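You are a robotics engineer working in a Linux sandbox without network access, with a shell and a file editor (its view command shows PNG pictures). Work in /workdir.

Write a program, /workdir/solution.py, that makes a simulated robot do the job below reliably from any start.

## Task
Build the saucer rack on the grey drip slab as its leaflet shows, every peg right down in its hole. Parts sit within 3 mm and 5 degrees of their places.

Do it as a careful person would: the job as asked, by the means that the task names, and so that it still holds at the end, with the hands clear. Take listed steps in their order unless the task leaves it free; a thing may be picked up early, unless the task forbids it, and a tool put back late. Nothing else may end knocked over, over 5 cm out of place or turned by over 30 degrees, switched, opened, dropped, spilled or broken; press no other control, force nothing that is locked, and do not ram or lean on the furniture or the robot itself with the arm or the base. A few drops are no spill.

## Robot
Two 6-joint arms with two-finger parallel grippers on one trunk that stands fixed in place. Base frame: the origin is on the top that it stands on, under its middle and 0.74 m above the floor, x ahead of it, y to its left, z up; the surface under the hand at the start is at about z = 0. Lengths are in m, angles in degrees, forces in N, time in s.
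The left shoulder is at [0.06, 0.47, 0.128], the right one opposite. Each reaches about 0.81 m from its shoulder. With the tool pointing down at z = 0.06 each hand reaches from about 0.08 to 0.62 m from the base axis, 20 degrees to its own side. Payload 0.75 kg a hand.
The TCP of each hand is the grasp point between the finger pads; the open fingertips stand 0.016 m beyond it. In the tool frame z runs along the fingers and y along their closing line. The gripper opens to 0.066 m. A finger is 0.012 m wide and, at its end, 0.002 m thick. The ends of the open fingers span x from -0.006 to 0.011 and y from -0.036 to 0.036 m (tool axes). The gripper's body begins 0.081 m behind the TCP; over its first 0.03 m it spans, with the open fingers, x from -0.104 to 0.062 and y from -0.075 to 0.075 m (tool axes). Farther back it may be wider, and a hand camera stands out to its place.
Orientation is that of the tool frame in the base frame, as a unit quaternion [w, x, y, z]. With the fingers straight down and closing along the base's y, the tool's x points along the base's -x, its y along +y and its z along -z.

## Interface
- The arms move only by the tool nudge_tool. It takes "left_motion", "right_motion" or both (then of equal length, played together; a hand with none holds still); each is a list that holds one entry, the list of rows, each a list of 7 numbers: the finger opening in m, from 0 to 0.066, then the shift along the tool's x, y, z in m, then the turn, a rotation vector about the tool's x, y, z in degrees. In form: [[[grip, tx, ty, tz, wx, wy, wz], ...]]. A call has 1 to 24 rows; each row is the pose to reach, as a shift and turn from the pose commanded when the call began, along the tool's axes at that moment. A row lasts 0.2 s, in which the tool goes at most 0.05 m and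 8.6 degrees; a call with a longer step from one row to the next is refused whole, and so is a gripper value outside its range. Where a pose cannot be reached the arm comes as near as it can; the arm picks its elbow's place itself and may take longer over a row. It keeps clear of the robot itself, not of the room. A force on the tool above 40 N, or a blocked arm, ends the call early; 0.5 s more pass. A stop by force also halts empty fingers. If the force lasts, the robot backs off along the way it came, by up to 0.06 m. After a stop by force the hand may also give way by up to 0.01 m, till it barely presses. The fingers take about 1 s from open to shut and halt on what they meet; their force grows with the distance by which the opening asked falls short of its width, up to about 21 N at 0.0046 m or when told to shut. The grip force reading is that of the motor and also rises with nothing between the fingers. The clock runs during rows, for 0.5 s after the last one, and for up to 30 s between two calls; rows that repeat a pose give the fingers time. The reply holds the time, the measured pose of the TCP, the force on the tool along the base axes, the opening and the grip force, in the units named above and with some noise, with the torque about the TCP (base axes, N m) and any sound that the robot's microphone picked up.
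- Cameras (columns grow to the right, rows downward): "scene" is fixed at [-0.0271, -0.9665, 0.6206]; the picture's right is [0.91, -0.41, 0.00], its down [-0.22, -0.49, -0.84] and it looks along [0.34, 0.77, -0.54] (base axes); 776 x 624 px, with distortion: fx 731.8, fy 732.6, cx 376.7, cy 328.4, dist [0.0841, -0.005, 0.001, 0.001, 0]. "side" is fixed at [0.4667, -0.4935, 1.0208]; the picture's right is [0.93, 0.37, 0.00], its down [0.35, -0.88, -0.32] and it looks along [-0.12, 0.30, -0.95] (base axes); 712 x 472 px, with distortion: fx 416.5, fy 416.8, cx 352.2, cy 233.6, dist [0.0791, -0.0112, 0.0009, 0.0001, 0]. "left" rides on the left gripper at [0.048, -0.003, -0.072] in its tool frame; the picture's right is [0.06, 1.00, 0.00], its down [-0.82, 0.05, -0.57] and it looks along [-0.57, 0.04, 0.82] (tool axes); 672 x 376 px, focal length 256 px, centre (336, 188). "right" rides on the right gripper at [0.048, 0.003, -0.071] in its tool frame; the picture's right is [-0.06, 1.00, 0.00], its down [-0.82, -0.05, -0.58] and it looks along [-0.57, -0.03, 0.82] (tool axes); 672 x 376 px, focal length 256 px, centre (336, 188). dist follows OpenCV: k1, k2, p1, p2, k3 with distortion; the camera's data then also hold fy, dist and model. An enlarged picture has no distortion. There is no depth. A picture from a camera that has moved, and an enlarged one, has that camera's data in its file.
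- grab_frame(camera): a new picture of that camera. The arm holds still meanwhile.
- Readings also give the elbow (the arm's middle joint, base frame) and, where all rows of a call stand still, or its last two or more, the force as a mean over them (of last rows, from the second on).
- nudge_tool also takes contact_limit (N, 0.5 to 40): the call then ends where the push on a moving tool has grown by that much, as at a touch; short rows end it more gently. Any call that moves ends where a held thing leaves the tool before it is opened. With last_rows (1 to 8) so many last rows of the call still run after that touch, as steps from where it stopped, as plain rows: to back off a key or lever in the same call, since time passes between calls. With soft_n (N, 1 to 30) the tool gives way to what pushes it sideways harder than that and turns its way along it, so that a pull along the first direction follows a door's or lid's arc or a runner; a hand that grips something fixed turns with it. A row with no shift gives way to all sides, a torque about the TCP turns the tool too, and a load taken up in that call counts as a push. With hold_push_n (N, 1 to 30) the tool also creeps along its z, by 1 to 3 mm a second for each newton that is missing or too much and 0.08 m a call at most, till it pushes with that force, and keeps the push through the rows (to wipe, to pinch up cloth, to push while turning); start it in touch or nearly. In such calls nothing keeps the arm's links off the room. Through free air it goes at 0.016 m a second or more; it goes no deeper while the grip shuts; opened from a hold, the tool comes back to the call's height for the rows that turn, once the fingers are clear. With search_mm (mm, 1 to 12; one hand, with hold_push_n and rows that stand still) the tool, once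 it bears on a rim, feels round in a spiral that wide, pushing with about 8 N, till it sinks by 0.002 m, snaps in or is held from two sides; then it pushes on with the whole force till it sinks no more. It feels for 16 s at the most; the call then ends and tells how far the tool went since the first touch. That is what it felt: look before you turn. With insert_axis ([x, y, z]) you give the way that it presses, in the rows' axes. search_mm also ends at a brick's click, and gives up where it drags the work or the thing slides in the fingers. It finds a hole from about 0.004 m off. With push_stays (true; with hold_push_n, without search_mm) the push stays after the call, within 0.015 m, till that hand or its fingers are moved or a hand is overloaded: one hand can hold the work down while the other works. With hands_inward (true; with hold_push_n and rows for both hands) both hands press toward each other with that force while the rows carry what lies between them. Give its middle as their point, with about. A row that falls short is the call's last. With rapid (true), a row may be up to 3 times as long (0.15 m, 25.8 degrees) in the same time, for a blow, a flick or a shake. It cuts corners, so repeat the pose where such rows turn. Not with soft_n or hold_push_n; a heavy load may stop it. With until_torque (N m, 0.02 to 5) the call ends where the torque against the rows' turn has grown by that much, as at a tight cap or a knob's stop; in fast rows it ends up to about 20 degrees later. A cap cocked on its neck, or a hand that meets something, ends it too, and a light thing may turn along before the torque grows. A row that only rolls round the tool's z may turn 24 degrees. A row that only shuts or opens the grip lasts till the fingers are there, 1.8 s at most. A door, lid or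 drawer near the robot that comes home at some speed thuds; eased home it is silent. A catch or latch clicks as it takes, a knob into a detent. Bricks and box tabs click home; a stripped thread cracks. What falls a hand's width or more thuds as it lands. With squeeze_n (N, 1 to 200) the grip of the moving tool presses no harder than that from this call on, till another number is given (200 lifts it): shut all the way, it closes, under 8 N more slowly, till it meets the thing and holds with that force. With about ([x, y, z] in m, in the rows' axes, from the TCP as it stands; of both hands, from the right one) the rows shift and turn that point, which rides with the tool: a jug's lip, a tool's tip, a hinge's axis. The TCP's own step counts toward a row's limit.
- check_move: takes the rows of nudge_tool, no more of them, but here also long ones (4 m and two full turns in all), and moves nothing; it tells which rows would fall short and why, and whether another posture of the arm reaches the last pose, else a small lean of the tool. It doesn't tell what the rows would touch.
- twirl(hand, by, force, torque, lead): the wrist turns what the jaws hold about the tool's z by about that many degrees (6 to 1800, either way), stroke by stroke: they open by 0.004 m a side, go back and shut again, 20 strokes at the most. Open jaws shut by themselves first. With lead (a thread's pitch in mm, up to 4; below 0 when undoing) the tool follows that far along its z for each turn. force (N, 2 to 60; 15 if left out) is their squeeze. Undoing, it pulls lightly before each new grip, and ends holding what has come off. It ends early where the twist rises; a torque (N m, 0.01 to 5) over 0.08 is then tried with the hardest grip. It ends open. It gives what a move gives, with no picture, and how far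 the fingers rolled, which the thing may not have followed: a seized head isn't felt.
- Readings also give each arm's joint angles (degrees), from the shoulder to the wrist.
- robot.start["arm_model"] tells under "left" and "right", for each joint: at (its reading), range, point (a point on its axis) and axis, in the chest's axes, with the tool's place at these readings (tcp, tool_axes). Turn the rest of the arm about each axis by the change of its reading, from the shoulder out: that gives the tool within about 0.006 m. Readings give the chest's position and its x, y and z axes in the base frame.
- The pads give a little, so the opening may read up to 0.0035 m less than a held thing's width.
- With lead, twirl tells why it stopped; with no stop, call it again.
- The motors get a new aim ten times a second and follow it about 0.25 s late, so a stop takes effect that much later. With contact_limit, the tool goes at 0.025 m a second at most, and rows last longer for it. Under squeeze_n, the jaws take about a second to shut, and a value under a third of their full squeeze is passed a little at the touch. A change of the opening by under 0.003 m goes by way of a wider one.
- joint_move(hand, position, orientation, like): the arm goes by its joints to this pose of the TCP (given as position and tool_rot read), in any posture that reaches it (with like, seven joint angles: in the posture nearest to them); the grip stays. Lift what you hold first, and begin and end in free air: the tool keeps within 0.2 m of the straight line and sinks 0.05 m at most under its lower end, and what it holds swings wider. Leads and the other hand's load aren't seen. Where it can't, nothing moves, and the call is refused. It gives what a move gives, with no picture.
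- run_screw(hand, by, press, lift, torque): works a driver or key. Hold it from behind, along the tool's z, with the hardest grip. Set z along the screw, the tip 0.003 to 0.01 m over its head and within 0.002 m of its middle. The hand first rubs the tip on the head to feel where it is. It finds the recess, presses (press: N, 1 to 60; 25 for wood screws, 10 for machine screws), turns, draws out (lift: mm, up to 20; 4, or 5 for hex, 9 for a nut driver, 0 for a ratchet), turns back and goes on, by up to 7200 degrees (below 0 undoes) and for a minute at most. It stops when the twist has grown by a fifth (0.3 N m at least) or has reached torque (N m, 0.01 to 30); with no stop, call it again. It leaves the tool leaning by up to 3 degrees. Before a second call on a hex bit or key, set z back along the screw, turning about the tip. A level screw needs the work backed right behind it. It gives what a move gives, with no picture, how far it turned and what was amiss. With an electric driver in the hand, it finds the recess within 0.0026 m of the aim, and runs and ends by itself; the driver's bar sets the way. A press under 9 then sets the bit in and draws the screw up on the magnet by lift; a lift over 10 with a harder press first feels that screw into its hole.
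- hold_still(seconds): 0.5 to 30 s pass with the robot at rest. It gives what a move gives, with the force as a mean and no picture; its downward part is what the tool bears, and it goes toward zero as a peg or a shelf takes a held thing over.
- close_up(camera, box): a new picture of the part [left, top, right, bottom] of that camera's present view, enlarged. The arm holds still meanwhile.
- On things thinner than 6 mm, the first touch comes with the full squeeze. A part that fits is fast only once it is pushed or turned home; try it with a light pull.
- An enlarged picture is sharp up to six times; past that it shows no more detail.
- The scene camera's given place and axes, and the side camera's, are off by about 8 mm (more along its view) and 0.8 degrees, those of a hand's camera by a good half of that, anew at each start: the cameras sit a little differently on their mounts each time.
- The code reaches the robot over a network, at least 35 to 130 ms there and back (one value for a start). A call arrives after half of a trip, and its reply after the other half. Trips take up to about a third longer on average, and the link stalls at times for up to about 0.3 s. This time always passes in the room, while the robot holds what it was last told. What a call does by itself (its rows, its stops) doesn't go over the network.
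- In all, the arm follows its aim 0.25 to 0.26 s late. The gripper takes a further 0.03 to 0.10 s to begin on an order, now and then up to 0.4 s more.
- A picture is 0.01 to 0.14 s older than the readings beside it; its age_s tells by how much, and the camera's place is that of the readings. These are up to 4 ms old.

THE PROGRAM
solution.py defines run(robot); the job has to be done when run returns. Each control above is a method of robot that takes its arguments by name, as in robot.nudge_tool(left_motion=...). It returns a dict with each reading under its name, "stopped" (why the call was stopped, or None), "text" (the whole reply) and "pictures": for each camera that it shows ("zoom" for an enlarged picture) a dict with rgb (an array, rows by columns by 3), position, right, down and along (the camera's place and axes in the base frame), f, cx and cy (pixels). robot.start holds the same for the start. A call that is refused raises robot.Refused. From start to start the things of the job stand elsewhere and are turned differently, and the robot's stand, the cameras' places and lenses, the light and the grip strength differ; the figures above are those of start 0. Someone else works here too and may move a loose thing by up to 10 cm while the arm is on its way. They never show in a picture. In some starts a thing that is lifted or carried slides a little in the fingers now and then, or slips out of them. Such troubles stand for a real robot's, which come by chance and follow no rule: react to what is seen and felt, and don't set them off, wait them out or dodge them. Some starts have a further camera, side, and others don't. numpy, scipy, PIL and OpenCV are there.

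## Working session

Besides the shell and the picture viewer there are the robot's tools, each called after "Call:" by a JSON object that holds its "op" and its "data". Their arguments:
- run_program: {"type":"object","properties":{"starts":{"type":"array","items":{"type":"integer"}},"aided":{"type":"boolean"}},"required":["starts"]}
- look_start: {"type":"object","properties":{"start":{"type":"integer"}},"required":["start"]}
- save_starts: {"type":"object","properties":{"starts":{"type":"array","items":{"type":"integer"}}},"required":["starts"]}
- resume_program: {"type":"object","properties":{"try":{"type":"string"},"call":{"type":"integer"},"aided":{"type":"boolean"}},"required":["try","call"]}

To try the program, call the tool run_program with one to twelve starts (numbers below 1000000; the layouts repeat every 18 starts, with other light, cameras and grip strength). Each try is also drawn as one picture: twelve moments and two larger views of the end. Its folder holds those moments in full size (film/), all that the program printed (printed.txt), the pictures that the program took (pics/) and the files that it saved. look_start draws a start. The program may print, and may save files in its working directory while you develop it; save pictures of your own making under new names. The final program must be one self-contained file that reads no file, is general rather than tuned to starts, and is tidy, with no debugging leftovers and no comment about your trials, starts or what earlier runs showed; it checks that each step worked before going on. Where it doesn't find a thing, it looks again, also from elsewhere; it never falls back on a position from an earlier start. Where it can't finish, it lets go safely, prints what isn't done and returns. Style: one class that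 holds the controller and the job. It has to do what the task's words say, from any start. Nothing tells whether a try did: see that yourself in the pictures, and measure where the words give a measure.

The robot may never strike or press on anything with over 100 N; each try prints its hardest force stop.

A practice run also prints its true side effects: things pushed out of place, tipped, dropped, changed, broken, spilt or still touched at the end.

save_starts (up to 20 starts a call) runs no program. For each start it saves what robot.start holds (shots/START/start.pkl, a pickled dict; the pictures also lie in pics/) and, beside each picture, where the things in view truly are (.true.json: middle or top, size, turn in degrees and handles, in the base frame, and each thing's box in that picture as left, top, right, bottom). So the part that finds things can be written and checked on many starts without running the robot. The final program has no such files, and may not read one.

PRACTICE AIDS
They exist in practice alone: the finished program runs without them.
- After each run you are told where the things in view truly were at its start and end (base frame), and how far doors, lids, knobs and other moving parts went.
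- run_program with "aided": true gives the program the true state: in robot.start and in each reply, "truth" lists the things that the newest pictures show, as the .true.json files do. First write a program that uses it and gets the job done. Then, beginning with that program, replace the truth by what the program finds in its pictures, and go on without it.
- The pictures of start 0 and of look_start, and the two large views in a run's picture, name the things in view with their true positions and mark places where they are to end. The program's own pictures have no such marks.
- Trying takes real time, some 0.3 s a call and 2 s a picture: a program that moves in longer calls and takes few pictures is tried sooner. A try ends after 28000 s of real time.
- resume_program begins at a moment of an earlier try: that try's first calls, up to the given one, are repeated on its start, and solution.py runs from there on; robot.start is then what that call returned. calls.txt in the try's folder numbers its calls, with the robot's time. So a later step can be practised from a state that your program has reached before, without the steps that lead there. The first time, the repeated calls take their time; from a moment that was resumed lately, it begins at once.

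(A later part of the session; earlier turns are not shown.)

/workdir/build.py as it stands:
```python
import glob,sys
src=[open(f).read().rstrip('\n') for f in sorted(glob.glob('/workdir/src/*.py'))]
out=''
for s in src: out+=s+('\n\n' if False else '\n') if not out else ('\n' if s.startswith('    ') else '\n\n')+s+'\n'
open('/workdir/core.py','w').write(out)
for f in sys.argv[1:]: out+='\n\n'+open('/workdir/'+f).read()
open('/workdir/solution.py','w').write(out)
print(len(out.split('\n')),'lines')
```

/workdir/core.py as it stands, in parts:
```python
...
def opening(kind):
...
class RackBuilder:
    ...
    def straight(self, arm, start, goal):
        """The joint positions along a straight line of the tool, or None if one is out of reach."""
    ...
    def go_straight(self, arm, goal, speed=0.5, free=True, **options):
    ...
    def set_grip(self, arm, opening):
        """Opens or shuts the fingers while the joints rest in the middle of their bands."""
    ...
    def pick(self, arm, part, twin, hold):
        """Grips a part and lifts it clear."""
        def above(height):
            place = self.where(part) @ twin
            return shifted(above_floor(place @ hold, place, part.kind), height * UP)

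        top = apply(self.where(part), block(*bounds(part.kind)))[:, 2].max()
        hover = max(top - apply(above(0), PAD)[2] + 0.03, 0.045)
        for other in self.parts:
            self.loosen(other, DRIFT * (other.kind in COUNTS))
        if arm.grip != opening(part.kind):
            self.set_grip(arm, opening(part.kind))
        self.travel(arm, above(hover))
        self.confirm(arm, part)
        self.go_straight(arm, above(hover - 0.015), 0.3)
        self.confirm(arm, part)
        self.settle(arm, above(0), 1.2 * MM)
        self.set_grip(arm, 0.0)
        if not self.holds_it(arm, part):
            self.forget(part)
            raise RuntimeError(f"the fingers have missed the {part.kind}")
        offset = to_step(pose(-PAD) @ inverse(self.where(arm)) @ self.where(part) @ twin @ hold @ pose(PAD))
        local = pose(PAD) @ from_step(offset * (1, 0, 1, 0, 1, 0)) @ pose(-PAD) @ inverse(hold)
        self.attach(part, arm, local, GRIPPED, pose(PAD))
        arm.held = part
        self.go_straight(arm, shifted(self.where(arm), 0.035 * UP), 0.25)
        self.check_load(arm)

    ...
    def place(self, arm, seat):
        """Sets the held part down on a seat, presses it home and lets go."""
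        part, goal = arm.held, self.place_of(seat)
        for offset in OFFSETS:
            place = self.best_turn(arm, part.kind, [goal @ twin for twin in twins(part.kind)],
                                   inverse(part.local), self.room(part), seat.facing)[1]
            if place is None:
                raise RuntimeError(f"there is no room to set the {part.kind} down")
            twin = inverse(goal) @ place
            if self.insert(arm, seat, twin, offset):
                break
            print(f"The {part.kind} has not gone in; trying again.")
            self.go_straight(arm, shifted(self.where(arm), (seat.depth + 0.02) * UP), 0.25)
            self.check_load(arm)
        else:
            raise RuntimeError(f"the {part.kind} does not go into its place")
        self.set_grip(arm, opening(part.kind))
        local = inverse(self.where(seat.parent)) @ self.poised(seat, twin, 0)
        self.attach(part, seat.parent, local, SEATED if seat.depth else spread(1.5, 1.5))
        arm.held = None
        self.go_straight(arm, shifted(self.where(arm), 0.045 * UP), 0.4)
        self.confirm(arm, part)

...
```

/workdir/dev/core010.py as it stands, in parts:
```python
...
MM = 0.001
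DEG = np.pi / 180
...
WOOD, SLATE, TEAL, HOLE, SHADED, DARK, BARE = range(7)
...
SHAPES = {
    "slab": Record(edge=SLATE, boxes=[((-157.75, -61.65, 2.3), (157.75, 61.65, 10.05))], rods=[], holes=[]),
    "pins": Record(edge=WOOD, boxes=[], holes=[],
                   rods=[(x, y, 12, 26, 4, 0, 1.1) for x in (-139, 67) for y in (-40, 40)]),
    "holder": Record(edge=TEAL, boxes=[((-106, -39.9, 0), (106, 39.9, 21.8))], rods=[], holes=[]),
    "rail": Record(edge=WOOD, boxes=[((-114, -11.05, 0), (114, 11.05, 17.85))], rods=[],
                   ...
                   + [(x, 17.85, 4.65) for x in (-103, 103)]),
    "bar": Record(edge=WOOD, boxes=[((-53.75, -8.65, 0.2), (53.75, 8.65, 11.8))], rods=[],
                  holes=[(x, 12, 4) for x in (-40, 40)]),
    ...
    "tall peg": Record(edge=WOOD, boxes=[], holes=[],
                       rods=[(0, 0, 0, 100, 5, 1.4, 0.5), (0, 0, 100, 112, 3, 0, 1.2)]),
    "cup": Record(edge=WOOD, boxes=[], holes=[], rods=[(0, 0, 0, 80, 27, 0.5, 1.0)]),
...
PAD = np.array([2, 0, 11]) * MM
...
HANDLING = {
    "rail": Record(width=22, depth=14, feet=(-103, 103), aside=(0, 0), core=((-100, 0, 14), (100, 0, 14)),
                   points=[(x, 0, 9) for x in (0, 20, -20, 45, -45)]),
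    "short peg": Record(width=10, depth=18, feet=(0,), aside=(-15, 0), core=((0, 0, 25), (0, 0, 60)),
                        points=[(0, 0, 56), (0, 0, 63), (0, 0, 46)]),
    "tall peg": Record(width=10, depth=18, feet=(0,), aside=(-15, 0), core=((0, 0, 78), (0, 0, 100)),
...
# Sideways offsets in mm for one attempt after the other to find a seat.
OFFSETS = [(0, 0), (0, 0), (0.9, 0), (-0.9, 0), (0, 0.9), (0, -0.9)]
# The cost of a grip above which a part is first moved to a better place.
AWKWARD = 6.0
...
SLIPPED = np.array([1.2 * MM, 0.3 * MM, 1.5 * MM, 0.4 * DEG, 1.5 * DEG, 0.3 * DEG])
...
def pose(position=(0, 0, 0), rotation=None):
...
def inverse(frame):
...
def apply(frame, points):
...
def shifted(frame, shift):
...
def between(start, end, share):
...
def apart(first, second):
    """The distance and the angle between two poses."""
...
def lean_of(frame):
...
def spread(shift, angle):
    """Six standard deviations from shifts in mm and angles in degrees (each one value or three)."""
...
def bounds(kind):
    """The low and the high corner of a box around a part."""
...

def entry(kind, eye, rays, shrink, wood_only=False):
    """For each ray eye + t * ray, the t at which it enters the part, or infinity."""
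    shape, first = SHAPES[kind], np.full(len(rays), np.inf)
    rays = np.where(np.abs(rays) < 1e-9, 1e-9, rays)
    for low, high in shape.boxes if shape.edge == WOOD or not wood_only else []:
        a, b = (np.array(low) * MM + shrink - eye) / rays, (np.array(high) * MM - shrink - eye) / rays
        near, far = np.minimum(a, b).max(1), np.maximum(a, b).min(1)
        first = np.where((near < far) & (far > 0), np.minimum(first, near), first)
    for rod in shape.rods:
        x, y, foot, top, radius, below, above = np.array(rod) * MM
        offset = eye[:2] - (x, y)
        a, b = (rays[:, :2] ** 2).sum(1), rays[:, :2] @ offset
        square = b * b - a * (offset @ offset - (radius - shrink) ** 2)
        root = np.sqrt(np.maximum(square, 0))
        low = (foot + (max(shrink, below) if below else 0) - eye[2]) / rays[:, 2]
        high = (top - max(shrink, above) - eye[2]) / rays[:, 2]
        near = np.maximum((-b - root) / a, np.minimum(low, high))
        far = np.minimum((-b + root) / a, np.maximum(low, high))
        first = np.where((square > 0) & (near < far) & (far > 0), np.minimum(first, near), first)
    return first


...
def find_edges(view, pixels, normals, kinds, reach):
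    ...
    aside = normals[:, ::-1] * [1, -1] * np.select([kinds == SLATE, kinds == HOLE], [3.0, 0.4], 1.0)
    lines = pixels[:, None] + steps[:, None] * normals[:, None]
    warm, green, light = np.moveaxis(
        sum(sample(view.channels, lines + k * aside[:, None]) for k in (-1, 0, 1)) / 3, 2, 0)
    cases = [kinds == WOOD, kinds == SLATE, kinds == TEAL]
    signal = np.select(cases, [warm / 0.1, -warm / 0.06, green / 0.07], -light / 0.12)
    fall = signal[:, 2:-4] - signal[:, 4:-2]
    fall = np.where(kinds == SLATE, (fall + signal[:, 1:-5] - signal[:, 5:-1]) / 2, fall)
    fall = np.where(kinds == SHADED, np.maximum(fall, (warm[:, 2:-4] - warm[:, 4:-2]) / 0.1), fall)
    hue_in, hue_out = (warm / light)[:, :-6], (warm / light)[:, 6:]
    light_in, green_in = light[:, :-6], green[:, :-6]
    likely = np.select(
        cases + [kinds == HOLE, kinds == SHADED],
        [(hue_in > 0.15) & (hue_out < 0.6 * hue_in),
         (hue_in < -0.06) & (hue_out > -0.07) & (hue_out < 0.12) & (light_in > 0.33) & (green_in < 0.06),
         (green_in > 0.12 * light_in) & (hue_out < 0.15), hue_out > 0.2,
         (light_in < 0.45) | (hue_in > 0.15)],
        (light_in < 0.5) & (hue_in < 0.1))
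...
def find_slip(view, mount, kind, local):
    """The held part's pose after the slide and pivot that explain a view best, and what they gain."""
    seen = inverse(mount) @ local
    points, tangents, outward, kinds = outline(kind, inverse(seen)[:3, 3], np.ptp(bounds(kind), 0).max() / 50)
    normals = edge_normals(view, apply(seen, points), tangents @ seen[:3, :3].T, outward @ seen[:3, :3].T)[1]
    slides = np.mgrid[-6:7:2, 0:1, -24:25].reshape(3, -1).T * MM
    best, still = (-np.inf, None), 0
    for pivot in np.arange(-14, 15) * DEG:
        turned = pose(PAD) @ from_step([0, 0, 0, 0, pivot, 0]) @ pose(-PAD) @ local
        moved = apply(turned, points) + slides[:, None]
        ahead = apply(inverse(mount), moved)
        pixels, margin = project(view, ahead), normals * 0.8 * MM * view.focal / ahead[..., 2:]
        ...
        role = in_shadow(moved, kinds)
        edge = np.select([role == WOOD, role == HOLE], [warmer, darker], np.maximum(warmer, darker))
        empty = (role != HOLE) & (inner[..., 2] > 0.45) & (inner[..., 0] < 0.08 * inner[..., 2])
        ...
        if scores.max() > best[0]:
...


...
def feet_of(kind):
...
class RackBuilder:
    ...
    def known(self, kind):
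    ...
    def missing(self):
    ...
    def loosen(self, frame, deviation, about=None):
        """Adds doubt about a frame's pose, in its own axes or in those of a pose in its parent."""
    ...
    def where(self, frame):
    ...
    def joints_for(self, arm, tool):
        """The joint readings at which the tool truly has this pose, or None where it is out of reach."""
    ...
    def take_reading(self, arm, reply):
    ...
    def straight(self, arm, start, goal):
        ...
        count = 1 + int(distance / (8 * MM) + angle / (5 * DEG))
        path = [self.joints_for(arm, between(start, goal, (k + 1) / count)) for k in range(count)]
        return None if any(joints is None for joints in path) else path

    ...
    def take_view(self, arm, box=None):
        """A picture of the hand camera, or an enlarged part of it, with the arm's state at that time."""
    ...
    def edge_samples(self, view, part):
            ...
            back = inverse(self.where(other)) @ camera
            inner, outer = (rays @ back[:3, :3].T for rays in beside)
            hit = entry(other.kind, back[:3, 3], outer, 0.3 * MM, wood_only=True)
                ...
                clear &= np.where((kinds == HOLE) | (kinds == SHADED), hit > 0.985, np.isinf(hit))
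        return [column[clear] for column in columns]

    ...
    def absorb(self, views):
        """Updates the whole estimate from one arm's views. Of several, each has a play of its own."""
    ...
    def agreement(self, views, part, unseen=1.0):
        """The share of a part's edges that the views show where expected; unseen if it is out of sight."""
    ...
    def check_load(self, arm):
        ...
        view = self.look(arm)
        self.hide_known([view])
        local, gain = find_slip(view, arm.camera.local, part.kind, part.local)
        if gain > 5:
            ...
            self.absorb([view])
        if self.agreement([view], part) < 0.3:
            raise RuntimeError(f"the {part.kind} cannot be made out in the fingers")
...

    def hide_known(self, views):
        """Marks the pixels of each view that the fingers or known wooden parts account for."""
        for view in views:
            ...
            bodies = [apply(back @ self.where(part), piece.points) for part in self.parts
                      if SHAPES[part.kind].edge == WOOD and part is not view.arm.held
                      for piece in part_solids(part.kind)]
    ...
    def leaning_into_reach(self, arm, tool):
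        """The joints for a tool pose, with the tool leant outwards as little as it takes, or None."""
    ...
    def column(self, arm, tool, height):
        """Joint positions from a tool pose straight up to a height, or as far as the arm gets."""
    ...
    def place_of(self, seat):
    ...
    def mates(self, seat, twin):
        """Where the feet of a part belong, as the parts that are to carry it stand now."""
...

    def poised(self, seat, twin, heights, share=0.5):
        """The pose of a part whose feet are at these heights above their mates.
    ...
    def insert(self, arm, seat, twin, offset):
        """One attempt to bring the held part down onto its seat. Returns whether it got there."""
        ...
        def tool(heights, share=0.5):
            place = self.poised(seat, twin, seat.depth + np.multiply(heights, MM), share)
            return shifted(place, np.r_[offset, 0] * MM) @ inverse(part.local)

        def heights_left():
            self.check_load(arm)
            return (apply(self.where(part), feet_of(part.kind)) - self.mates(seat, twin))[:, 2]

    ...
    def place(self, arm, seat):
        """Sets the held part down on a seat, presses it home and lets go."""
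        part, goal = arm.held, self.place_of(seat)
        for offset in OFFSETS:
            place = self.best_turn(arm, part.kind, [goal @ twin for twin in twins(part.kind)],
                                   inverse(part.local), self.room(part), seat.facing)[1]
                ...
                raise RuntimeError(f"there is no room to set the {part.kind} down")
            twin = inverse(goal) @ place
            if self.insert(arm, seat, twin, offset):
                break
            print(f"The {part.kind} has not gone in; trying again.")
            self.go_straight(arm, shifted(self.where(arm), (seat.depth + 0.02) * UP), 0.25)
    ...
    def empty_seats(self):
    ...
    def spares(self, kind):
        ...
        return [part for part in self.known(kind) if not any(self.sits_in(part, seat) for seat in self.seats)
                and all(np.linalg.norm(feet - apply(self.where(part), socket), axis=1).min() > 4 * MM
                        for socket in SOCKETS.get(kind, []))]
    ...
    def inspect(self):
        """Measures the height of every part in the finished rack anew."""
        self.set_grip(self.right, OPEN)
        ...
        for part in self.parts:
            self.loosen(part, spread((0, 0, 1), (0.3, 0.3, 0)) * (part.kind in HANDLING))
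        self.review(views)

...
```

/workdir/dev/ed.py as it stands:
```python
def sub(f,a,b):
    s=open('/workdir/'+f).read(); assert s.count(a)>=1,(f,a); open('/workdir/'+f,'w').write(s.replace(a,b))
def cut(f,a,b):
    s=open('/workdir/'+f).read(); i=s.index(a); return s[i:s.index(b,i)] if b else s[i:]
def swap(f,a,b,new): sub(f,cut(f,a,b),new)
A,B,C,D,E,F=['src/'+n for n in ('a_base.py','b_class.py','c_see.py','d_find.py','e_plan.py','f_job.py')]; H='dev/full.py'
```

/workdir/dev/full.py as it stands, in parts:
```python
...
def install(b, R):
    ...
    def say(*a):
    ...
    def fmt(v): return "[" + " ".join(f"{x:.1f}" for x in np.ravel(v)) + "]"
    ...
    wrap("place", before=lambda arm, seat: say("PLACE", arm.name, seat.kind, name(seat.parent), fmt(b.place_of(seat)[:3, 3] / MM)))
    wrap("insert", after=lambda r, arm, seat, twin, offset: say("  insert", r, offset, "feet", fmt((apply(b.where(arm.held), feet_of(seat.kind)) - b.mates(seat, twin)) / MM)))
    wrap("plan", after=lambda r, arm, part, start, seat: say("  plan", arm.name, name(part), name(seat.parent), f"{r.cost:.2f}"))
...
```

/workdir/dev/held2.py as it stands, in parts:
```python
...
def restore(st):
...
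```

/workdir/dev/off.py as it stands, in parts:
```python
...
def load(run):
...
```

```bash
cd /workdir/dev && cat > e1.py <<'EOF'
from ed import *
# models
sub(A,"(0, 0, 100, 112, 3, 0, 1.2)","(0, 0, 100, 112, 3.15, 0, 1.25)")
sub(A,"((-53.75, -8.65, 0.2), (53.75, 8.65, 11.8))","((-53.9, -8.85, 0.2), (53.9, 8.85, 11.8))")
# see-through holes
sub(A,'''    fall = np.where(kinds == SHADED, np.maximum(fall, (warm[:, 2:-4] - warm[:, 4:-2]) / 0.1), fall)
''','''    warmer = (warm[:, 2:-4] - warm[:, 4:-2]) / 0.1
    fall = np.maximum(fall, np.select([kinds == SHADED, kinds == HOLE], [warmer, -warmer], fall))
''')
sub(A,"edge = np.select([role == WOOD, role == HOLE], [warmer, darker], np.maximum(warmer, darker))",
      "edge = np.where(role == WOOD, warmer, np.maximum(darker, np.where(role == HOLE, -warmer, warmer)))")
sub(A,"def entry(kind, eye, rays, shrink, wood_only=False):","def entry(kind, eye, rays, shrink=0.3 * MM):")
sub(A," if shape.edge == WOOD or not wood_only else []:",":")
swap(C,"            inner, outer = (rays @ back","        return [column[clear]",'''            inner, outer = (entry(other.kind, back[:3, 3], rays @ back[:3, :3].T) for rays in beside)
            if other is part:
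                clear &= np.isinf(outer) | (kinds == HOLE)
            elif SHAPES[other.kind].edge == WOOD:
                clear &= np.minimum(inner, outer) > np.where((kinds == HOLE) | (kinds == SHADED), 0.985, 1e3)
            else:
                clear &= inner > 0.985
''')
swap(C,"        self.hide_known([view])\n        local, gain","        if self.agreement([view], part) < 0.3",'''        sunk = self.where(part)[2, 3] < bounds("holder")[1][2] + 2 * MM
        self.hide_known([view], (WOOD, TEAL) if sunk else (WOOD,))
        local, gain = find_slip(view, arm.camera.local, part.kind, part.local)
        if gain > 5:
            agreed, unslipped = self.agreement([view], part), (part.local, self.covariance.copy())
            part.local = local
            self.loosen(part, SLIPPED, pose(PAD))
            self.absorb([view])
            if self.agreement([view], part) < agreed + 0.05:
                part.local, self.covariance = unslipped
''')
sub(D,'''    def hide_known(self, views):
        """Marks the pixels of each view that the fingers or known wooden parts account for."""''','''    def hide_known(self, views, colours=(WOOD,)):
        """Marks the pixels of each view that the fingers or known parts of these colours account for."""''')
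sub(D,"if SHAPES[part.kind].edge == WOOD and part is not view.arm.held","if SHAPES[part.kind].edge in colours and part is not view.arm.held")
# straight moves may lean
sub(B,"path = [self.joints_for(arm, between(","path = [self.leaning_into_reach(arm, between(")
# retries
swap(A,"OFFSETS = ","# The cost of a grip","OFFSETS = [(0, 0), (0, 0), (0, 0), (-0.8, 0), (0.8, 0), (0, -0.8), (0, 0.8)]\n")
sub(F,"return shifted(place, np.r_[offset, 0] * MM) @","return shifted(place, offset) @")
sub(F,'''        part, goal = arm.held, self.place_of(seat)
        for offset in OFFSETS:
''','''        part, goal, stray = arm.held, self.place_of(seat), 0
        for x, y in OFFSETS:
''')
sub(F,'''            twin = inverse(goal) @ place
            if self.insert(arm, seat, twin, offset):
                break
''','''            twin, offset = inverse(goal) @ place, np.array([x, y, 0]) * MM - stray / 2
            if self.insert(arm, seat, twin, offset):
                break
            stray = np.clip(self.misses(part, seat, twin).mean(0) - offset, -1.5 * MM, 1.5 * MM) * (1, 1, 0)
''')
sub(F,'''    def poised(self''','''    def misses(self, part, seat, twin):
        """How far each foot of a part is from where it belongs."""
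        return apply(self.where(part), feet_of(part.kind)) - self.mates(seat, twin)

    def poised(self''')
sub(F,"return (apply(self.where(part), feet_of(part.kind)) - self.mates(seat, twin))[:, 2]","return self.misses(part, seat, twin)[:, 2]")
sub(F,"np.linalg.norm(feet - apply(self.where(part), socket), axis=1).min() > 4 * MM","np.linalg.norm(feet - apply(self.where(part), socket), axis=1).min() > 10 * MM")
sub(F,'''"""Measures the height of every part in the finished rack anew."""''','''"""Measures the heights in the finished rack anew. Those of the bars show the tall pegs' too."""''')
sub(F,'''            self.loosen(part, spread((0, 0, 1), (0.3, 0.3, 0)) * (part.kind in HANDLING))
''','''            if part.kind in HANDLING and part.kind != "tall peg":
                self.loosen(part, spread((0, 0, 1), (0.3, 0.3, 0)))
''')
sub(H,'''say("  insert", r, offset, "feet"''','''say("  insert", r, fmt(offset[:2] / MM), "feet"''')
EOF
python3 e1.py && cd .. && python3 build.py && cd dev && cat > insp1.py <<'EOF'
from held2 import *
for run in sys.argv[1:]:
    L=pickle.load(open(f'/workdir/runs/{run}/log.pkl','rb'))['log']
    tag,k,st=[s for s in pickle.load(open(f'/workdir/runs/{run}/snaps.pkl','rb')) if s[0]=='inspect'][0]
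    b=restore(st); views=[]
    while len(views)<3:
        n,kw,r=L[k]; k+=1
        if n=='nudge_tool': b.take_reading(b.right,r)
        if n=='grab_frame':
            r['pictures']['right']['rgb']=cv2.imdecode(r['pictures']['right']['rgb'],1)
            b.robot=Record(grab_frame=lambda **kw:r,Refused=KeyboardInterrupt); views.append(b.take_view(b.right))
    b.set_grip=lambda *a:0; b.view_from=lambda *a:views; b.inspect()
    print(run,[s.kind for s in b.empty_seats()],b.missing())
    for s in b.seats:
        p=min(b.known(s.kind),key=lambda p:apart(b.where(p),b.place_of(s))[0]); o=inverse(b.place_of(s))@b.where(p)
        print('  ',s.kind,o[:3,3]/MM,round(lean_of(o)/DEG,1),round(b.agreement(views,p,-1),2),end=';')
    print()
EOF
export OMP_NUM_THREADS=1; time ( python3 held2.py "tall peg,bar" 010_start{38,41,46,51} > /tmp/a.txt & (python3 held2.py "short peg,rail,cup" 010_start{38,41,46} >/tmp/b.txt; python3 insp1.py 010_start{38,41,46,51} > /tmp/c.txt); wait ); grep "bar c\|41 tall\|^[a-z]" /tmp/a.txt | cut -c1-200;  grep "^[a-z]\|41 rail\|46 short" /tmp/b.txt | cut -c1-400 | tail -9; cat /tmp/c.txt
```

```text
1732 lines
010_start38 bar c391 -0.2 -0.4 -0.2 t1.9/2 | c393 -0.1 -0.3 0.3 t0.8/1 | c399 -0.2 -0.4 0.5 t1.3/1 | c401 0.3 -0.3 0.3 t0.8/0
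010_start38 bar c414 0.5 -0.1 -0.4 t1.4/2 | c416 -0.2 0.3 -0.4 t1.0/1 | c422 0.1 0.3 -0.0 t0.8/1 | c424 0.3 -0.1 0.3 t0.9/0
010_start41 tall peg c248 1.1 -0.2 -0.7 t1.2/1 | c251 0.9 -0.0 -0.2 t1.4/2 | c256 -0.1 0.3 -0.9 t2.3/3 | c259 -0.0 0.0 -0.8 t2.7/4
010_start41 tall peg c274 0.4 0.5 -0.7 t1.3/1 | c277 0.0 -0.0 -0.4 t0.5/1 | c284 0.2 0.3 -0.6 t1.4/2 | c287 -0.5 0.6 -1.0 t3.0/4
010_start41 tall peg c326 0.7 0.5 -0.8 t0.7/1 | c329 0.6 0.5 -0.4 t0.2/0 | c336 -0.0 0.5 -0.1 t0.7/1 | c339 -0.4 0.1 -0.7 t1.5/2
010_start41 tall peg c357 0.4 0.3 -0.4 t1.5/2 | c360 0.6 0.1 -0.4 t0.6/1 | c364 0.2 0.2 -0.9 t0.2/2 | c367 -0.3 0.2 -1.0 t2.3/4
010_start41 bar c382 -0.5 0.4 -0.0 t1.6/2 | c384 0.2 -0.3 -0.4 t0.9/1 | c392 0.3 -0.1 0.3 t1.4/2 | c394 0.2 -0.4 0.2 t1.1/0
010_start41 bar c408 -0.3 -0.4 0.4 t1.0/1 | c410 0.8 0.3 -0.6 t1.1/1 | c415 0.3 -0.5 0.3 t0.5/1 | c417 0.3 -0.0 0.5 t0.8/0
010_start46 bar c459 0.1 -0.3 0.1 t1.3/2 | c461 0.1 0.1 0.2 t0.8/1 | c468 0.9 -0.3 -0.7 t5.2/5 | c470 0.4 -0.1 0.1 t5.3/5 | c472 0.9 0.3 0.0 t0.2/1 | c474 0.8 -0.4 -0.4 t1.0/1 | c482 0.9 0.0 -0.0 t0.8
010_start46 bar c498 0.4 -0.2 0.4 t1.0/2 | c500 -0.0 0.2 0.2 t1.1/2 | c509 -0.1 -0.1 0.6 t1.6/2 | c511 -0.2 0.2 0.4 t1.2/1
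010_start51 bar c505 -0.4 0.3 0.7 t2.2/2 | c507 0.1 0.6 -0.3 t0.8/1 | c518 0.1 0.3 0.2 t1.1/1 | c520 0.1 -0.2 -0.3 t1.1/1
010_start51 bar c534 0.3 -0.2 0.2 t1.8/2 | c536 0.3 0.3 -0.2 t1.0/1 | c544 0.0 0.7 0.4 t1.1/1 | c546 -0.3 0.4 0.4 t1.1/1
tall peg [ 0.25  0.12 -0.21  0.52  0.62] [0.4  0.3  0.33 0.34 0.6 ]
bar [ 0.14  0.17 -0.17  0.95  1.12] [0.27 0.31 0.3  0.11 0.33]
010_start46 short peg c118 0.4 0.1 0.3 t0.9/1 | c121 0.2 -0.0 0.4 t0.4/0 | c125 0.6 0.0 -0.3 t0.4/1 | c128 0.6 0.5 -0.2 t0.2/1
010_start46 short peg c146 -0.2 0.0 -0.6 t0.8/1 | c149 0.8 -0.0 -0.4 t0.3/0 | c155 0.1 0.2 -0.2 t0.2/0 | c158 -0.0 0.4 0.1 t0.1/0
010_start46 short peg c173 0.1 0.3 -0.6 t0.7/1 | c176 0.3 -0.3 -0.1 t0.2/0 | c180 0.9 -0.2 -0.1 t0.2/0 | c183 0.8 0.5 -0.4 t0.7/1
010_start46 short peg c199 1.2 0.1 0.0 t0.9/1 | c202 1.0 -0.1 -0.4 t0.5/0 | c209 0.1 -0.2 -0.0 t0.7/1 | c212 0.6 -0.3 -0.4 t0.3/2
010_start46 short peg c239 0.3 -0.4 -0.5 t0.8/1 | c242 0.4 -0.5 0.4 t0.7/1 | c248 0.6 -0.1 0.0 t0.1/0 | c251 0.4 0.0 0.5 t0.0/0 | c254 -0.1 -0.6 0.1 t0.5/1 | c257 0.9 -0.6 0.3 t0.2/0 | c260 0.2 0.1 -0.3 t0.2/0 | c265 0.3 -0.9 0.1 t0.2/0 | c268 0.5 -0.2 0.1 t0.1/0 | c271 0.3 -0.8 -0.3 t0.2/0 | c274 -0.0 -0.5 -0.4 t0.2/0 | c277 0.2 -0.5 -0.4 t0.2/0 | c281 0.7 0.3 -0.1 t0.1/0 | c284 1.0 -0.3 0.1 t0.2
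010_start46 short peg c318 0.3 0.5 -0.3 t1.1/1 | c321 0.6 0.5 0.0 t0.3/0 | c325 0.6 -0.1 -0.6 t0.3/0 | c328 0.9 0.8 -0.4 t0.1/1
rail [0.03 0.3  0.39 0.47 0.33] [0.29 0.32 0.24 0.19 0.47]
short peg [ 0.57 -0.02 -0.    0.46  0.32] [0.24 0.34 0.38 0.22 0.46]
cup [-0.32  0.15  0.12  0.51  0.33] [0.04 0.58 0.17 0.11 0.47]
010_start38 [] []
   rail [-0.85  0.45 -0.39] 0.2 0.98;   rail [-0.79  0.49 -0.02] 0.0 0.95;   short peg [-0.3   0.48  0.02] 0.2 1.0;   short peg [-0.18  0.83 -0.17] 0.3 1.0;   short peg [-1.05  0.14 -0.51] 0.2 1.0;   short peg [-0.24  0.88 -0.15] 0.4 1.0;   short peg [-0.24  0.99 -0.19] 0.3 1.0;   short peg [-0.18  1.13 -0.43] 0.2 1.0;   tall peg [-0.46  0.19 -0.07] 0.1 1.0;   tall peg [-1.02 -0.12 -0.13] 0.1 1.0;   tall peg [-0.82  0.05  0.02] 0.0 1.0;   tall peg [-1.25  0.49  0.01] 0.1 1.0;   bar [ 0.76  0.73 -0.35] 0.3 0.79;   bar [ 0.39  1.66 -0.71] 0.1 0.88;   cup [0.61 0.07 0.43] 0.1 0.83;
010_start41 [] []
   rail [-0.35  0.51 -0.36] 0.2 0.93;   rail [ 0.38 -0.13  0.09] 0.1 0.96;   short peg [-0.76  0.71  0.13] 0.2 1.0;   short peg [-0.65  0.78 -0.19] 0.4 1.0;   short peg [-0.56  0.51 -0.3 ] 0.2 1.0;   short peg [-0.1   0.59 -0.19] 0.2 1.0;   short peg [ 0.33  1.19 -0.51] 0.3 -1;   short peg [ 0.24  0.9  -0.3 ] 0.3 -1;   tall peg [-1.   -0.06 -0.15] 0.1 1.0;   tall peg [-0.3  -0.25 -0.13] 0.1 1.0;   tall peg [ 0.19 -0.41  0.03] 0.0 0.97;   tall peg [0.35 0.42 0.03] 0.0 -1;   bar [ 0.36  1.06 -0.18] 0.1 0.71;   bar [ 0.3   0.13 -0.78] 0.1 0.91;   cup [ 0.93 -0.4   0.31] 0.1 0.87;
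010_start46 [] []
   rail [-0.86  1.02 -0.3 ] 0.3 0.91;   rail [-0.43 -0.42  0.22] 0.2 0.91;   short peg [-0.21  0.88 -0.14] 0.3 -1;   short peg [-0.26  1.14 -0.19] 0.4 1.0;   short peg [-0.26  1.18 -0.48] 0.4 1.0;   short peg [ 0.46  0.19 -0.01] 0.2 1.0;   short peg [ 0.37  0.29 -0.24] 0.2 1.0;   short peg [ 0.01  0.4  -0.2 ] 0.3 -1;   tall peg [-0.15  0.68 -0.1 ] 0.2 1.0;   tall peg [-1.37  0.64 -0.08] 0.1 1.0;   tall peg [-0.37 -0.38  0.02] 0.0 0.96;   tall peg [-0.31 -0.99  0.03] 0.0 0.9;   bar [ 0.65  0.44 -0.27] 0.1 0.58;   bar [ 0.25  1.83 -0.79] 0.0 0.92;   cup [0.71 0.39 0.54] 0.2 0.83;
010_start51 [] []
   rail [-0.94  0.38 -0.15] 0.3 0.95;   rail [0.01 0.21 0.04] 0.2 0.92;   short peg [-1.07  0.76  0.25] 0.2 -1;   short peg [-0.4   0.31 -0.09] 0.3 1.0;   short peg [-1.08  0.84 -0.25] 0.3 0.97;   short peg [-0.12  1.12  0.12] 0.6 1.0;   short peg [-0.04  1.27 -0.14] 0.4 1.0;   short peg [-0.07  0.77 -0.02] 0.1 1.0;   tall peg [-1.28 -0.34 -0.09] 0.0 1.0;   tall peg [-1.46 -0.11 -0.1 ] 0.0 1.0;   tall peg [-0.26 -0.45  0.04] 0.0 0.96;   tall peg [-0.48  0.39  0.05] 0.0 0.95;   bar [ 0.28  1.12 -0.33] 0.4 0.83;   bar [ 0.62  1.87 -0.61] 0.1 0.9;   cup [ 0.48 -0.01  0.44] 0.1 0.87;
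real	1m13.077s
user	2m5.845s
sys	0m1.390s
```

```bash
cd /workdir/dev && cat > e1.py <<'EOF'
from ed import *
sub(F,'''        self.set_grip(arm, opening(part.kind))
        local = inverse''','''        self.go_straight(arm, self.place_of(seat) @ twin @ inverse(part.local), 0.1, free=False)
        self.set_grip(arm, opening(part.kind))
        local = inverse''')
sub(F,"Sets the held part down on a seat, presses it home and lets go.","Sets the held part down on a seat, presses it home, centres it in its play and lets go.")
EOF
python3 e1.py && cd .. && python3 build.py dev/rec.py dev/full.py && cp core.py dev/core011.py
```

```text
1844 lines
```

Call:
{"op": "run_program", "data": {"starts": [54,55,57,58,60,62,63,66], "aided": true}}

```text
start 54: the program ran to its end; ended at 710 s after 487 calls; force stops 0; side effects: none; picture: runs/011_start54/film.png
truly, at the start (base frame, m): peg rail middle [0.382, -0.193, 0.009], turned 85.0 degrees; peg rail middle [0.45, -0.235, 0.009], turned 88.0 degrees; tall peg middle [0.34, 0.071, 0.062], turned 102.0 degrees; tall peg middle [0.392, 0.036, 0.062], turned 102.0 degrees; short peg middle [0.21, 0.044, 0.041], turned 102.0 degrees; short peg middle [0.305, 0.018, 0.041], turned 102.0 degrees; short peg middle [0.219, 0.0, 0.041], turned 102.0 degrees; short peg middle [0.296, 0.062, 0.041], turned 102.0 degrees; short peg middle [0.349, 0.027, 0.041], turned 102.0 degrees; short peg middle [0.383, 0.08, 0.041], turned 102.0 degrees; tall peg middle [0.253, 0.053, 0.062], turned 102.0 degrees; tall peg middle [0.262, 0.009, 0.062], turned 102.0 degrees; handle bar middle [0.372, -0.427, 0.006], turned 66.0 degrees; handle bar middle [0.498, -0.523, 0.006], turned -20.0 degrees; teaspoon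 holder middle [0.152, -0.276, 0.04], turned -16.0 degrees; peg holder middle [0.301, 0.04, 0.011], turned -78.0 degrees
truly, at the end (base frame, m): peg rail middle [0.322, -0.164, 0.021], turned 90.0 degrees; peg rail middle [0.241, -0.163, 0.021], turned 90.0 degrees; tall peg middle [0.241, -0.243, 0.068], turned 45.0 degrees; tall peg middle [0.241, -0.084, 0.068], turned 45.0 degrees; short peg middle [0.321, -0.203, 0.047], turned 61.0 degrees; short peg middle [0.321, -0.124, 0.047], turned 60.0 degrees; short peg middle [0.321, -0.163, 0.047], turned 60.0 degrees; short peg middle [0.241, -0.164, 0.047], turned 90.0 degrees; short peg middle [0.242, -0.124, 0.047], turned 45.0 degrees; short peg middle [0.241, -0.204, 0.047], turned 90.0 degrees; tall peg middle [0.322, -0.083, 0.068], turned 30.0 degrees; tall peg middle [0.322, -0.243, 0.068], turned 30.0 degrees; handle bar middle [0.281, -0.243, 0.118], turned -1.0 degrees; handle bar middle [0.281, -0.084, 0.118], turned 0.0 degrees; teaspoon holder middle [0.281, -0.317, 0.052], turned -36.0 degrees; gas ring middle [0.346, 0.46, 0.042], turned -90.0 degrees
The rack is built.

start 55: the program ran to its end; ended at 801 s after 537 calls; force stops 0; side effects: none; picture: runs/011_start55/film.png
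truly, at the start (base frame, m): peg rail middle [0.427, -0.14, 0.009], turned 95.0 degrees; peg rail middle [0.478, -0.073, 0.009], turned -90.0 degrees; tall peg middle [0.37, 0.081, 0.062], turned 83.0 degrees; tall peg middle [0.408, 0.032, 0.062], turned 83.0 degrees; short peg middle [0.239, 0.098, 0.041], turned 83.0 degrees; short peg middle [0.321, 0.043, 0.041], turned 83.0 degrees; short peg middle [0.233, 0.054, 0.041], turned 83.0 degrees; short peg middle [0.326, 0.087, 0.041], turned 83.0 degrees; short peg middle [0.364, 0.037, 0.041], turned 83.0 degrees; short peg middle [0.414, 0.076, 0.041], turned 83.0 degrees; tall peg middle [0.283, 0.092, 0.062], turned 83.0 degrees; tall peg middle [0.277, 0.048, 0.062], turned 83.0 degrees; handle bar middle [0.481, -0.51, 0.006], turned 166.0 degrees; handle bar middle [0.251, -0.437, 0.006], turned 154.0 degrees; teaspoon holder middle [0.106, -0.273, 0.04], turned -4.0 degrees; peg holder middle [0.324, 0.065, 0.011], turned -97.0 degrees
truly, at the end (base frame, m): peg rail middle [0.32, -0.164, 0.021], turned 90.0 degrees; peg rail middle [0.241, -0.163, 0.021], turned -90.0 degrees; tall peg middle [0.241, -0.243, 0.068], turned 15.0 degrees; tall peg middle [0.24, -0.083, 0.068], turned 31.0 degrees; short peg middle [0.321, -0.205, 0.047], turned 43.0 degrees; short peg middle [0.241, -0.124, 0.047], turned -45.0 degrees; short peg middle [0.321, -0.124, 0.047], turned 61.0 degrees; short peg middle [0.241, -0.164, 0.047], turned 15.0 degrees; short peg middle [0.32, -0.165, 0.047], turned 45.0 degrees; short peg middle [0.241, -0.203, 0.047], turned 1.0 degrees; tall peg middle [0.32, -0.244, 0.068], turned 15.0 degrees; tall peg middle [0.321, -0.084, 0.068], turned 0.0 degrees; handle bar middle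 [0.281, -0.084, 0.118], turned 180.0 degrees; handle bar middle [0.281, -0.243, 0.118], turned 180.0 degrees; teaspoon holder middle [0.28, -0.317, 0.052], turned -54.0 degrees; gas ring middle [0.346, 0.46, 0.042], turned -90.0 degrees
The rack is built.

start 57: the program ran to its end; ended at 780 s after 531 calls; force stops 0; side effects: none; picture: runs/011_start57/film.png
truly, at the start (base frame, m): peg rail middle [0.377, -0.16, 0.009], turned -93.0 degrees; peg rail middle [0.467, -0.089, 0.009], turned 84.0 degrees; tall peg middle [0.305, 0.09, 0.062], turned 107.0 degrees; tall peg middle [0.361, 0.061, 0.062], turned 107.0 degrees; short peg middle [0.18, 0.05, 0.041], turned 107.0 degrees; short peg middle [0.277, 0.034, 0.041], turned 107.0 degrees; short peg middle [0.193, 0.008, 0.041], turned 107.0 degrees; short peg middle [0.263, 0.076, 0.041], turned 107.0 degrees; short peg middle [0.319, 0.048, 0.041], turned 107.0 degrees; short peg middle [0.347, 0.103, 0.041], turned 107.0 degrees; tall peg middle [0.221, 0.063, 0.062], turned 107.0 degrees; tall peg middle [0.235, 0.021, 0.062], turned 107.0 degrees; handle bar middle [0.438, -0.377, 0.006], turned -176.0 degrees; handle bar middle [0.395, -0.448, 0.006], turned -146.0 degrees; teaspoon holder middle [0.228, -0.488, 0.04], turned 54.0 degrees; peg holder middle [0.27, 0.055, 0.011], turned -73.0 degrees
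truly, at the end (base frame, m): peg rail middle [0.242, -0.163, 0.021], turned -90.0 degrees; peg rail middle [0.321, -0.163, 0.021], turned 90.0 degrees; tall peg middle [0.242, -0.243, 0.068], turned 45.0 degrees; tall peg middle [0.242, -0.083, 0.068], turned 45.0 degrees; short peg middle [0.322, -0.204, 0.047], turned 61.0 degrees; short peg middle [0.321, -0.124, 0.047], turned 60.0 degrees; short peg middle [0.321, -0.164, 0.047], turned 61.0 degrees; short peg middle [0.241, -0.164, 0.047], turned 90.0 degrees; short peg middle [0.242, -0.124, 0.047], turned 45.0 degrees; short peg middle [0.242, -0.203, 0.047], turned 90.0 degrees; tall peg middle [0.321, -0.083, 0.068], turned 31.0 degrees; tall peg middle [0.321, -0.243, 0.068], turned 30.0 degrees; handle bar middle [0.281, -0.083, 0.118], turned 180.0 degrees; handle bar middle [0.281, -0.243, 0.118], turned 180.0 degrees; teaspoon holder middle [0.28, -0.317, 0.052], turned 100.0 degrees; gas ring middle [0.346, 0.46, 0.042], turned -90.0 degrees
The rack is built.

start 58: the program ran to its end; ended at 748 s after 510 calls; force stops 0; side effects: none; picture: runs/011_start58/film.png
truly, at the start (base frame, m): peg rail middle [0.18, -0.322, 0.009], turned 96.0 degrees; peg rail middle [0.425, -0.157, 0.009], turned 58.0 degrees; tall peg middle [0.375, 0.093, 0.062], turned 89.0 degrees; tall peg middle [0.417, 0.048, 0.062], turned 89.0 degrees; short peg middle [0.243, 0.096, 0.041], turned 89.0 degrees; short peg middle [0.33, 0.05, 0.041], turned 89.0 degrees; short peg middle [0.242, 0.052, 0.041], turned 89.0 degrees; short peg middle [0.331, 0.094, 0.041], turned 89.0 degrees; short peg middle [0.374, 0.049, 0.041], turned 89.0 degrees; short peg middle [0.419, 0.092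, 0.041], turned 89.0 degrees; tall peg middle [0.287, 0.095, 0.062], turned 89.0 degrees; tall peg middle [0.286, 0.051, 0.062], turned 89.0 degrees; handle bar middle [0.31, -0.433, 0.006], turned -108.0 degrees; handle bar middle [0.414, -0.345, 0.006], turned -132.0 degrees; teaspoon holder middle [0.154, -0.114, 0.04], turned 130.0 degrees; peg holder middle [0.33, 0.072, 0.011], turned -91.0 degrees
truly, at the end (base frame, m): peg rail middle [0.242, -0.163, 0.021], turned 90.0 degrees; peg rail middle [0.321, -0.164, 0.021], turned 90.0 degrees; tall peg middle [0.242, -0.243, 0.068], turned 29.0 degrees; tall peg middle [0.241, -0.084, 0.068], turned 31.0 degrees; short peg middle [0.321, -0.164, 0.047], turned 45.0 degrees; short peg middle [0.321, -0.204, 0.047], turned 0.0 degrees; short peg middle [0.321, -0.124, 0.047], turned 60.0 degrees; short peg middle [0.241, -0.163, 0.047], turned 15.0 degrees; short peg middle [0.242, -0.124, 0.047], turned 30.0 degrees; short peg middle [0.241, -0.204, 0.047], turned 30.0 degrees; tall peg middle [0.32, -0.244, 0.068], turned 15.0 degrees; tall peg middle [0.321, -0.084, 0.068], turned 15.0 degrees; handle bar middle [0.281, -0.244, 0.118], turned 179.0 degrees; handle bar middle [0.281, -0.084, 0.118], turned 180.0 degrees; teaspoon holder middle [0.281, -0.317, 0.052], turned 116.0 degrees; gas ring middle [0.346, 0.46, 0.042], turned -90.0 degrees
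The rack is built.

start 60: the program ran to its end; ended at 725 s after 481 calls; force stops 0; side effects: none; picture: runs/011_start60/film.png
truly, at the start (base frame, m): peg rail middle [0.378, -0.177, 0.009], turned 91.0 degrees; peg rail middle [0.424, -0.201, 0.009], turned 90.0 degrees; tall peg middle [0.287, 0.082, 0.062], turned 93.0 degrees; tall peg middle [0.333, 0.04, 0.062], turned 93.0 degrees; short peg middle [0.155, 0.076, 0.041], turned 93.0 degrees; short peg middle [0.245, 0.036, 0.041], turned 93.0 degrees; short peg middle [0.157, 0.032, 0.041], turned 93.0 degrees; short peg middle [0.243, 0.08, 0.041], turned 93.0 degrees; short peg middle [0.289, 0.038, 0.041], turned 93.0 degrees; short peg middle [0.331, 0.084, 0.041], turned 93.0 degrees; tall peg middle [0.199, 0.078, 0.062], turned 93.0 degrees; tall peg middle [0.201, 0.034, 0.062], turned 93.0 degrees; handle bar middle [0.341, -0.501, 0.006], turned -12.0 degrees; handle bar middle [0.221, -0.455, 0.006], turned 73.0 degrees; teaspoon holder middle [0.34, -0.432, 0.04], turned 174.0 degrees; peg holder middle [0.244, 0.058, 0.011], turned -87.0 degrees
truly, at the end (base frame, m): peg rail middle [0.321, -0.163, 0.021], turned 90.0 degrees; peg rail middle [0.242, -0.163, 0.021], turned 90.0 degrees; tall peg middle [0.241, -0.243, 0.068], turned 45.0 degrees; tall peg middle [0.32, -0.243, 0.068], turned 30.0 degrees; short peg middle [0.321, -0.203, 0.047], turned 61.0 degrees; short peg middle [0.321, -0.124, 0.047], turned 37.0 degrees; short peg middle [0.321, -0.164, 0.047], turned 61.0 degrees; short peg middle [0.242, -0.164, 0.047], turned 92.0 degrees; short peg middle [0.241, -0.124, 0.047], turned 45.0 degrees; short peg middle [0.242, -0.203, 0.047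], turned 0.0 degrees; tall peg middle [0.242, -0.083, 0.068], turned 15.0 degrees; tall peg middle [0.322, -0.084, 0.068], turned 15.0 degrees; handle bar middle [0.281, -0.243, 0.118], turned 0.0 degrees; handle bar middle [0.281, -0.084, 0.118], turned 0.0 degrees; teaspoon holder middle [0.281, -0.317, 0.052], turned -140.0 degrees; gas ring middle [0.346, 0.46, 0.042], turned -90.0 degrees
The rack is built.

start 62: the program ran to its end; ended at 785 s after 561 calls; force stops 0; side effects: none; picture: runs/011_start62/film.png
truly, at the start (base frame, m): peg rail middle [0.397, -0.188, 0.009], turned 91.0 degrees; peg rail middle [0.462, -0.305, 0.009], turned -95.0 degrees; tall peg middle [0.36, 0.059, 0.062], turned 74.0 degrees; tall peg middle [0.39, 0.004, 0.062], turned 74.0 degrees; short peg middle [0.234, 0.097, 0.041], turned 74.0 degrees; short peg middle [0.305, 0.029, 0.041], turned 74.0 degrees; short peg middle [0.221, 0.054, 0.041], turned 74.0 degrees; short peg middle [0.318, 0.072, 0.041], turned 74.0 degrees; short peg middle [0.348, 0.017, 0.041], turned 74.0 degrees; short peg middle [0.402, 0.047, 0.041], turned 74.0 degrees; tall peg middle [0.276, 0.084, 0.062], turned 74.0 degrees; tall peg middle [0.263, 0.042, 0.062], turned 74.0 degrees; handle bar middle [0.234, -0.457, 0.006], turned -176.0 degrees; handle bar middle [0.325, -0.397, 0.006], turned 170.0 degrees; teaspoon holder middle [0.458, -0.483, 0.04], turned 154.0 degrees; peg holder middle [0.312, 0.05, 0.011], turned -106.0 degrees
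truly, at the end (base frame, m): peg rail middle [0.321, -0.164, 0.021], turned 90.0 degrees; peg rail middle [0.241, -0.163, 0.021], turned -90.0 degrees; tall peg middle [0.24, -0.243, 0.068], turned 15.0 degrees; tall peg middle [0.321, -0.244, 0.068], turned 15.0 degrees; short peg middle [0.242, -0.124, 0.047], turned 45.0 degrees; short peg middle [0.321, -0.124, 0.047], turned 60.0 degrees; short peg middle [0.321, -0.164, 0.047], turned 77.0 degrees; short peg middle [0.241, -0.164, 0.047], turned 15.0 degrees; short peg middle [0.321, -0.204, 0.047], turned 0.0 degrees; short peg middle [0.241, -0.204, 0.047], turned 15.0 degrees; tall peg middle [0.241, -0.083, 0.068], turned 3.0 degrees; tall peg middle [0.322, -0.084, 0.068], turned 0.0 degrees; handle bar middle [0.281, -0.084, 0.118], turned 179.0 degrees; handle bar middle [0.28, -0.243, 0.118], turned -180.0 degrees; teaspoon holder middle [0.281, -0.317, 0.052], turned -164.0 degrees; gas ring middle [0.346, 0.46, 0.042], turned -90.0 degrees
The rack is built.

start 63: the program ran to its end; ended at 2044 s after 1252 calls; force stops 0; side effects: none; picture: runs/011_start63/film.png
truly, at the start (base frame, m): peg rail middle [0.379, -0.197, 0.009], turned 94.0 degrees; peg rail middle [0.465, -0.197, 0.009], turned 95.0 degrees; tall peg middle [0.37, 0.046, 0.062], turned 85.0 degrees; tall peg middle [0.41, -0.002, 0.062], turned 85.0 degrees; short peg middle [0.239, 0.059, 0.041], turned 85.0 degrees; short peg middle [0.322, 0.007, 0.041], turned 85.0 degrees; short peg middle [0.234, 0.015, 0.041], turned 85.0 degrees; short peg middle [0.326, 0.05, 0.041], turned 85.0 degrees; short peg middle [0.366, 0.002, 0.041], turned 85.0 degrees; short peg middle [0.414, 0.042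, 0.041], turned 85.0 degrees; tall peg middle [0.282, 0.055, 0.062], turned 85.0 degrees; tall peg middle [0.278, 0.011, 0.062], turned 85.0 degrees; handle bar middle [0.417, -0.487, 0.006], turned 165.0 degrees; handle bar middle [0.2, -0.462, 0.006], turned -132.0 degrees; teaspoon holder middle [0.438, -0.409, 0.04], turned -68.0 degrees; peg holder middle [0.324, 0.028, 0.011], turned -95.0 degrees
truly, at the end (base frame, m): peg rail middle [0.32, -0.164, 0.021], turned 90.0 degrees; peg rail middle [0.24, -0.163, 0.021], turned 90.0 degrees; tall peg middle [0.24, -0.244, 0.068], turned 45.0 degrees; tall peg middle [0.241, -0.084, 0.068], turned 30.0 degrees; short peg middle [0.32, -0.203, 0.047], turned 75.0 degrees; short peg middle [0.321, -0.123, 0.047], turned 60.0 degrees; short peg middle [0.321, -0.163, 0.047], turned 60.0 degrees; short peg middle [0.241, -0.164, 0.047], turned 91.0 degrees; short peg middle [0.241, -0.124, 0.047], turned 22.0 degrees; short peg middle [0.241, -0.204, 0.047], turned 3.0 degrees; tall peg middle [0.32, -0.243, 0.068], turned 15.0 degrees; tall peg middle [0.321, -0.084, 0.068], turned 15.0 degrees; handle bar middle [0.364, -0.433, 0.006], turned 90.0 degrees; handle bar middle [0.281, -0.083, 0.118], turned 180.0 degrees; teaspoon holder middle [0.438, -0.409, 0.04], turned -68.0 degrees; gas ring middle [0.346, 0.46, 0.042], turned -90.0 degrees
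Not in place: bar, cup.

start 66: the program ran to its end; ended at 812 s after 548 calls; force stops 0; side effects: none; picture: runs/011_start66/film.png
truly, at the start (base frame, m): peg rail middle [0.401, -0.242, 0.009], turned 87.0 degrees; peg rail middle [0.463, -0.2, 0.009], turned 90.0 degrees; tall peg middle [0.339, 0.093, 0.062], turned 107.0 degrees; tall peg middle [0.393, 0.063, 0.062], turned 107.0 degrees; short peg middle [0.212, 0.054, 0.041], turned 107.0 degrees; short peg middle [0.309, 0.038, 0.041], turned 107.0 degrees; short peg middle [0.225, 0.012, 0.041], turned 107.0 degrees; short peg middle [0.296, 0.08, 0.041], turned 107.0 degrees; short peg middle [0.351, 0.05, 0.041], turned 107.0 degrees; short peg middle [0.381, 0.105, 0.041], turned 107.0 degrees; tall peg middle [0.254, 0.067, 0.062], turned 107.0 degrees; tall peg middle [0.267, 0.025, 0.062], turned 107.0 degrees; handle bar middle [0.231, -0.424, 0.006], turned 130.0 degrees; handle bar middle [0.581, -0.435, 0.006], turned 37.0 degrees; teaspoon holder middle [0.36, -0.443, 0.04], turned -159.0 degrees; peg holder middle [0.303, 0.059, 0.011], turned -73.0 degrees
truly, at the end (base frame, m): peg rail middle [0.321, -0.163, 0.021], turned 90.0 degrees; peg rail middle [0.241, -0.163, 0.021], turned 90.0 degrees; tall peg middle [0.242, -0.083, 0.068], turned 45.0 degrees; tall peg middle [0.24, -0.244, 0.068], turned 45.0 degrees; short peg middle [0.321, -0.204, 0.047], turned 60.0 degrees; short peg middle [0.321, -0.124, 0.047], turned 60.0 degrees; short peg middle [0.321, -0.164, 0.047], turned 60.0 degrees; short peg middle [0.241, -0.164, 0.047], turned 75.0 degrees; short peg middle [0.241, -0.124, 0.047], turned 45.0 degrees; short peg middle [0.241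, -0.204, 0.047], turned 60.0 degrees; tall peg middle [0.321, -0.243, 0.068], turned 30.0 degrees; tall peg middle [0.321, -0.084, 0.068], turned 44.0 degrees; handle bar middle [0.282, -0.083, 0.118], turned 179.0 degrees; handle bar middle [0.28, -0.244, 0.118], turned -180.0 degrees; teaspoon holder middle [0.28, -0.317, 0.052], turned -98.0 degrees; gas ring middle [0.346, 0.46, 0.042], turned -90.0 degrees
The rack is built.
```

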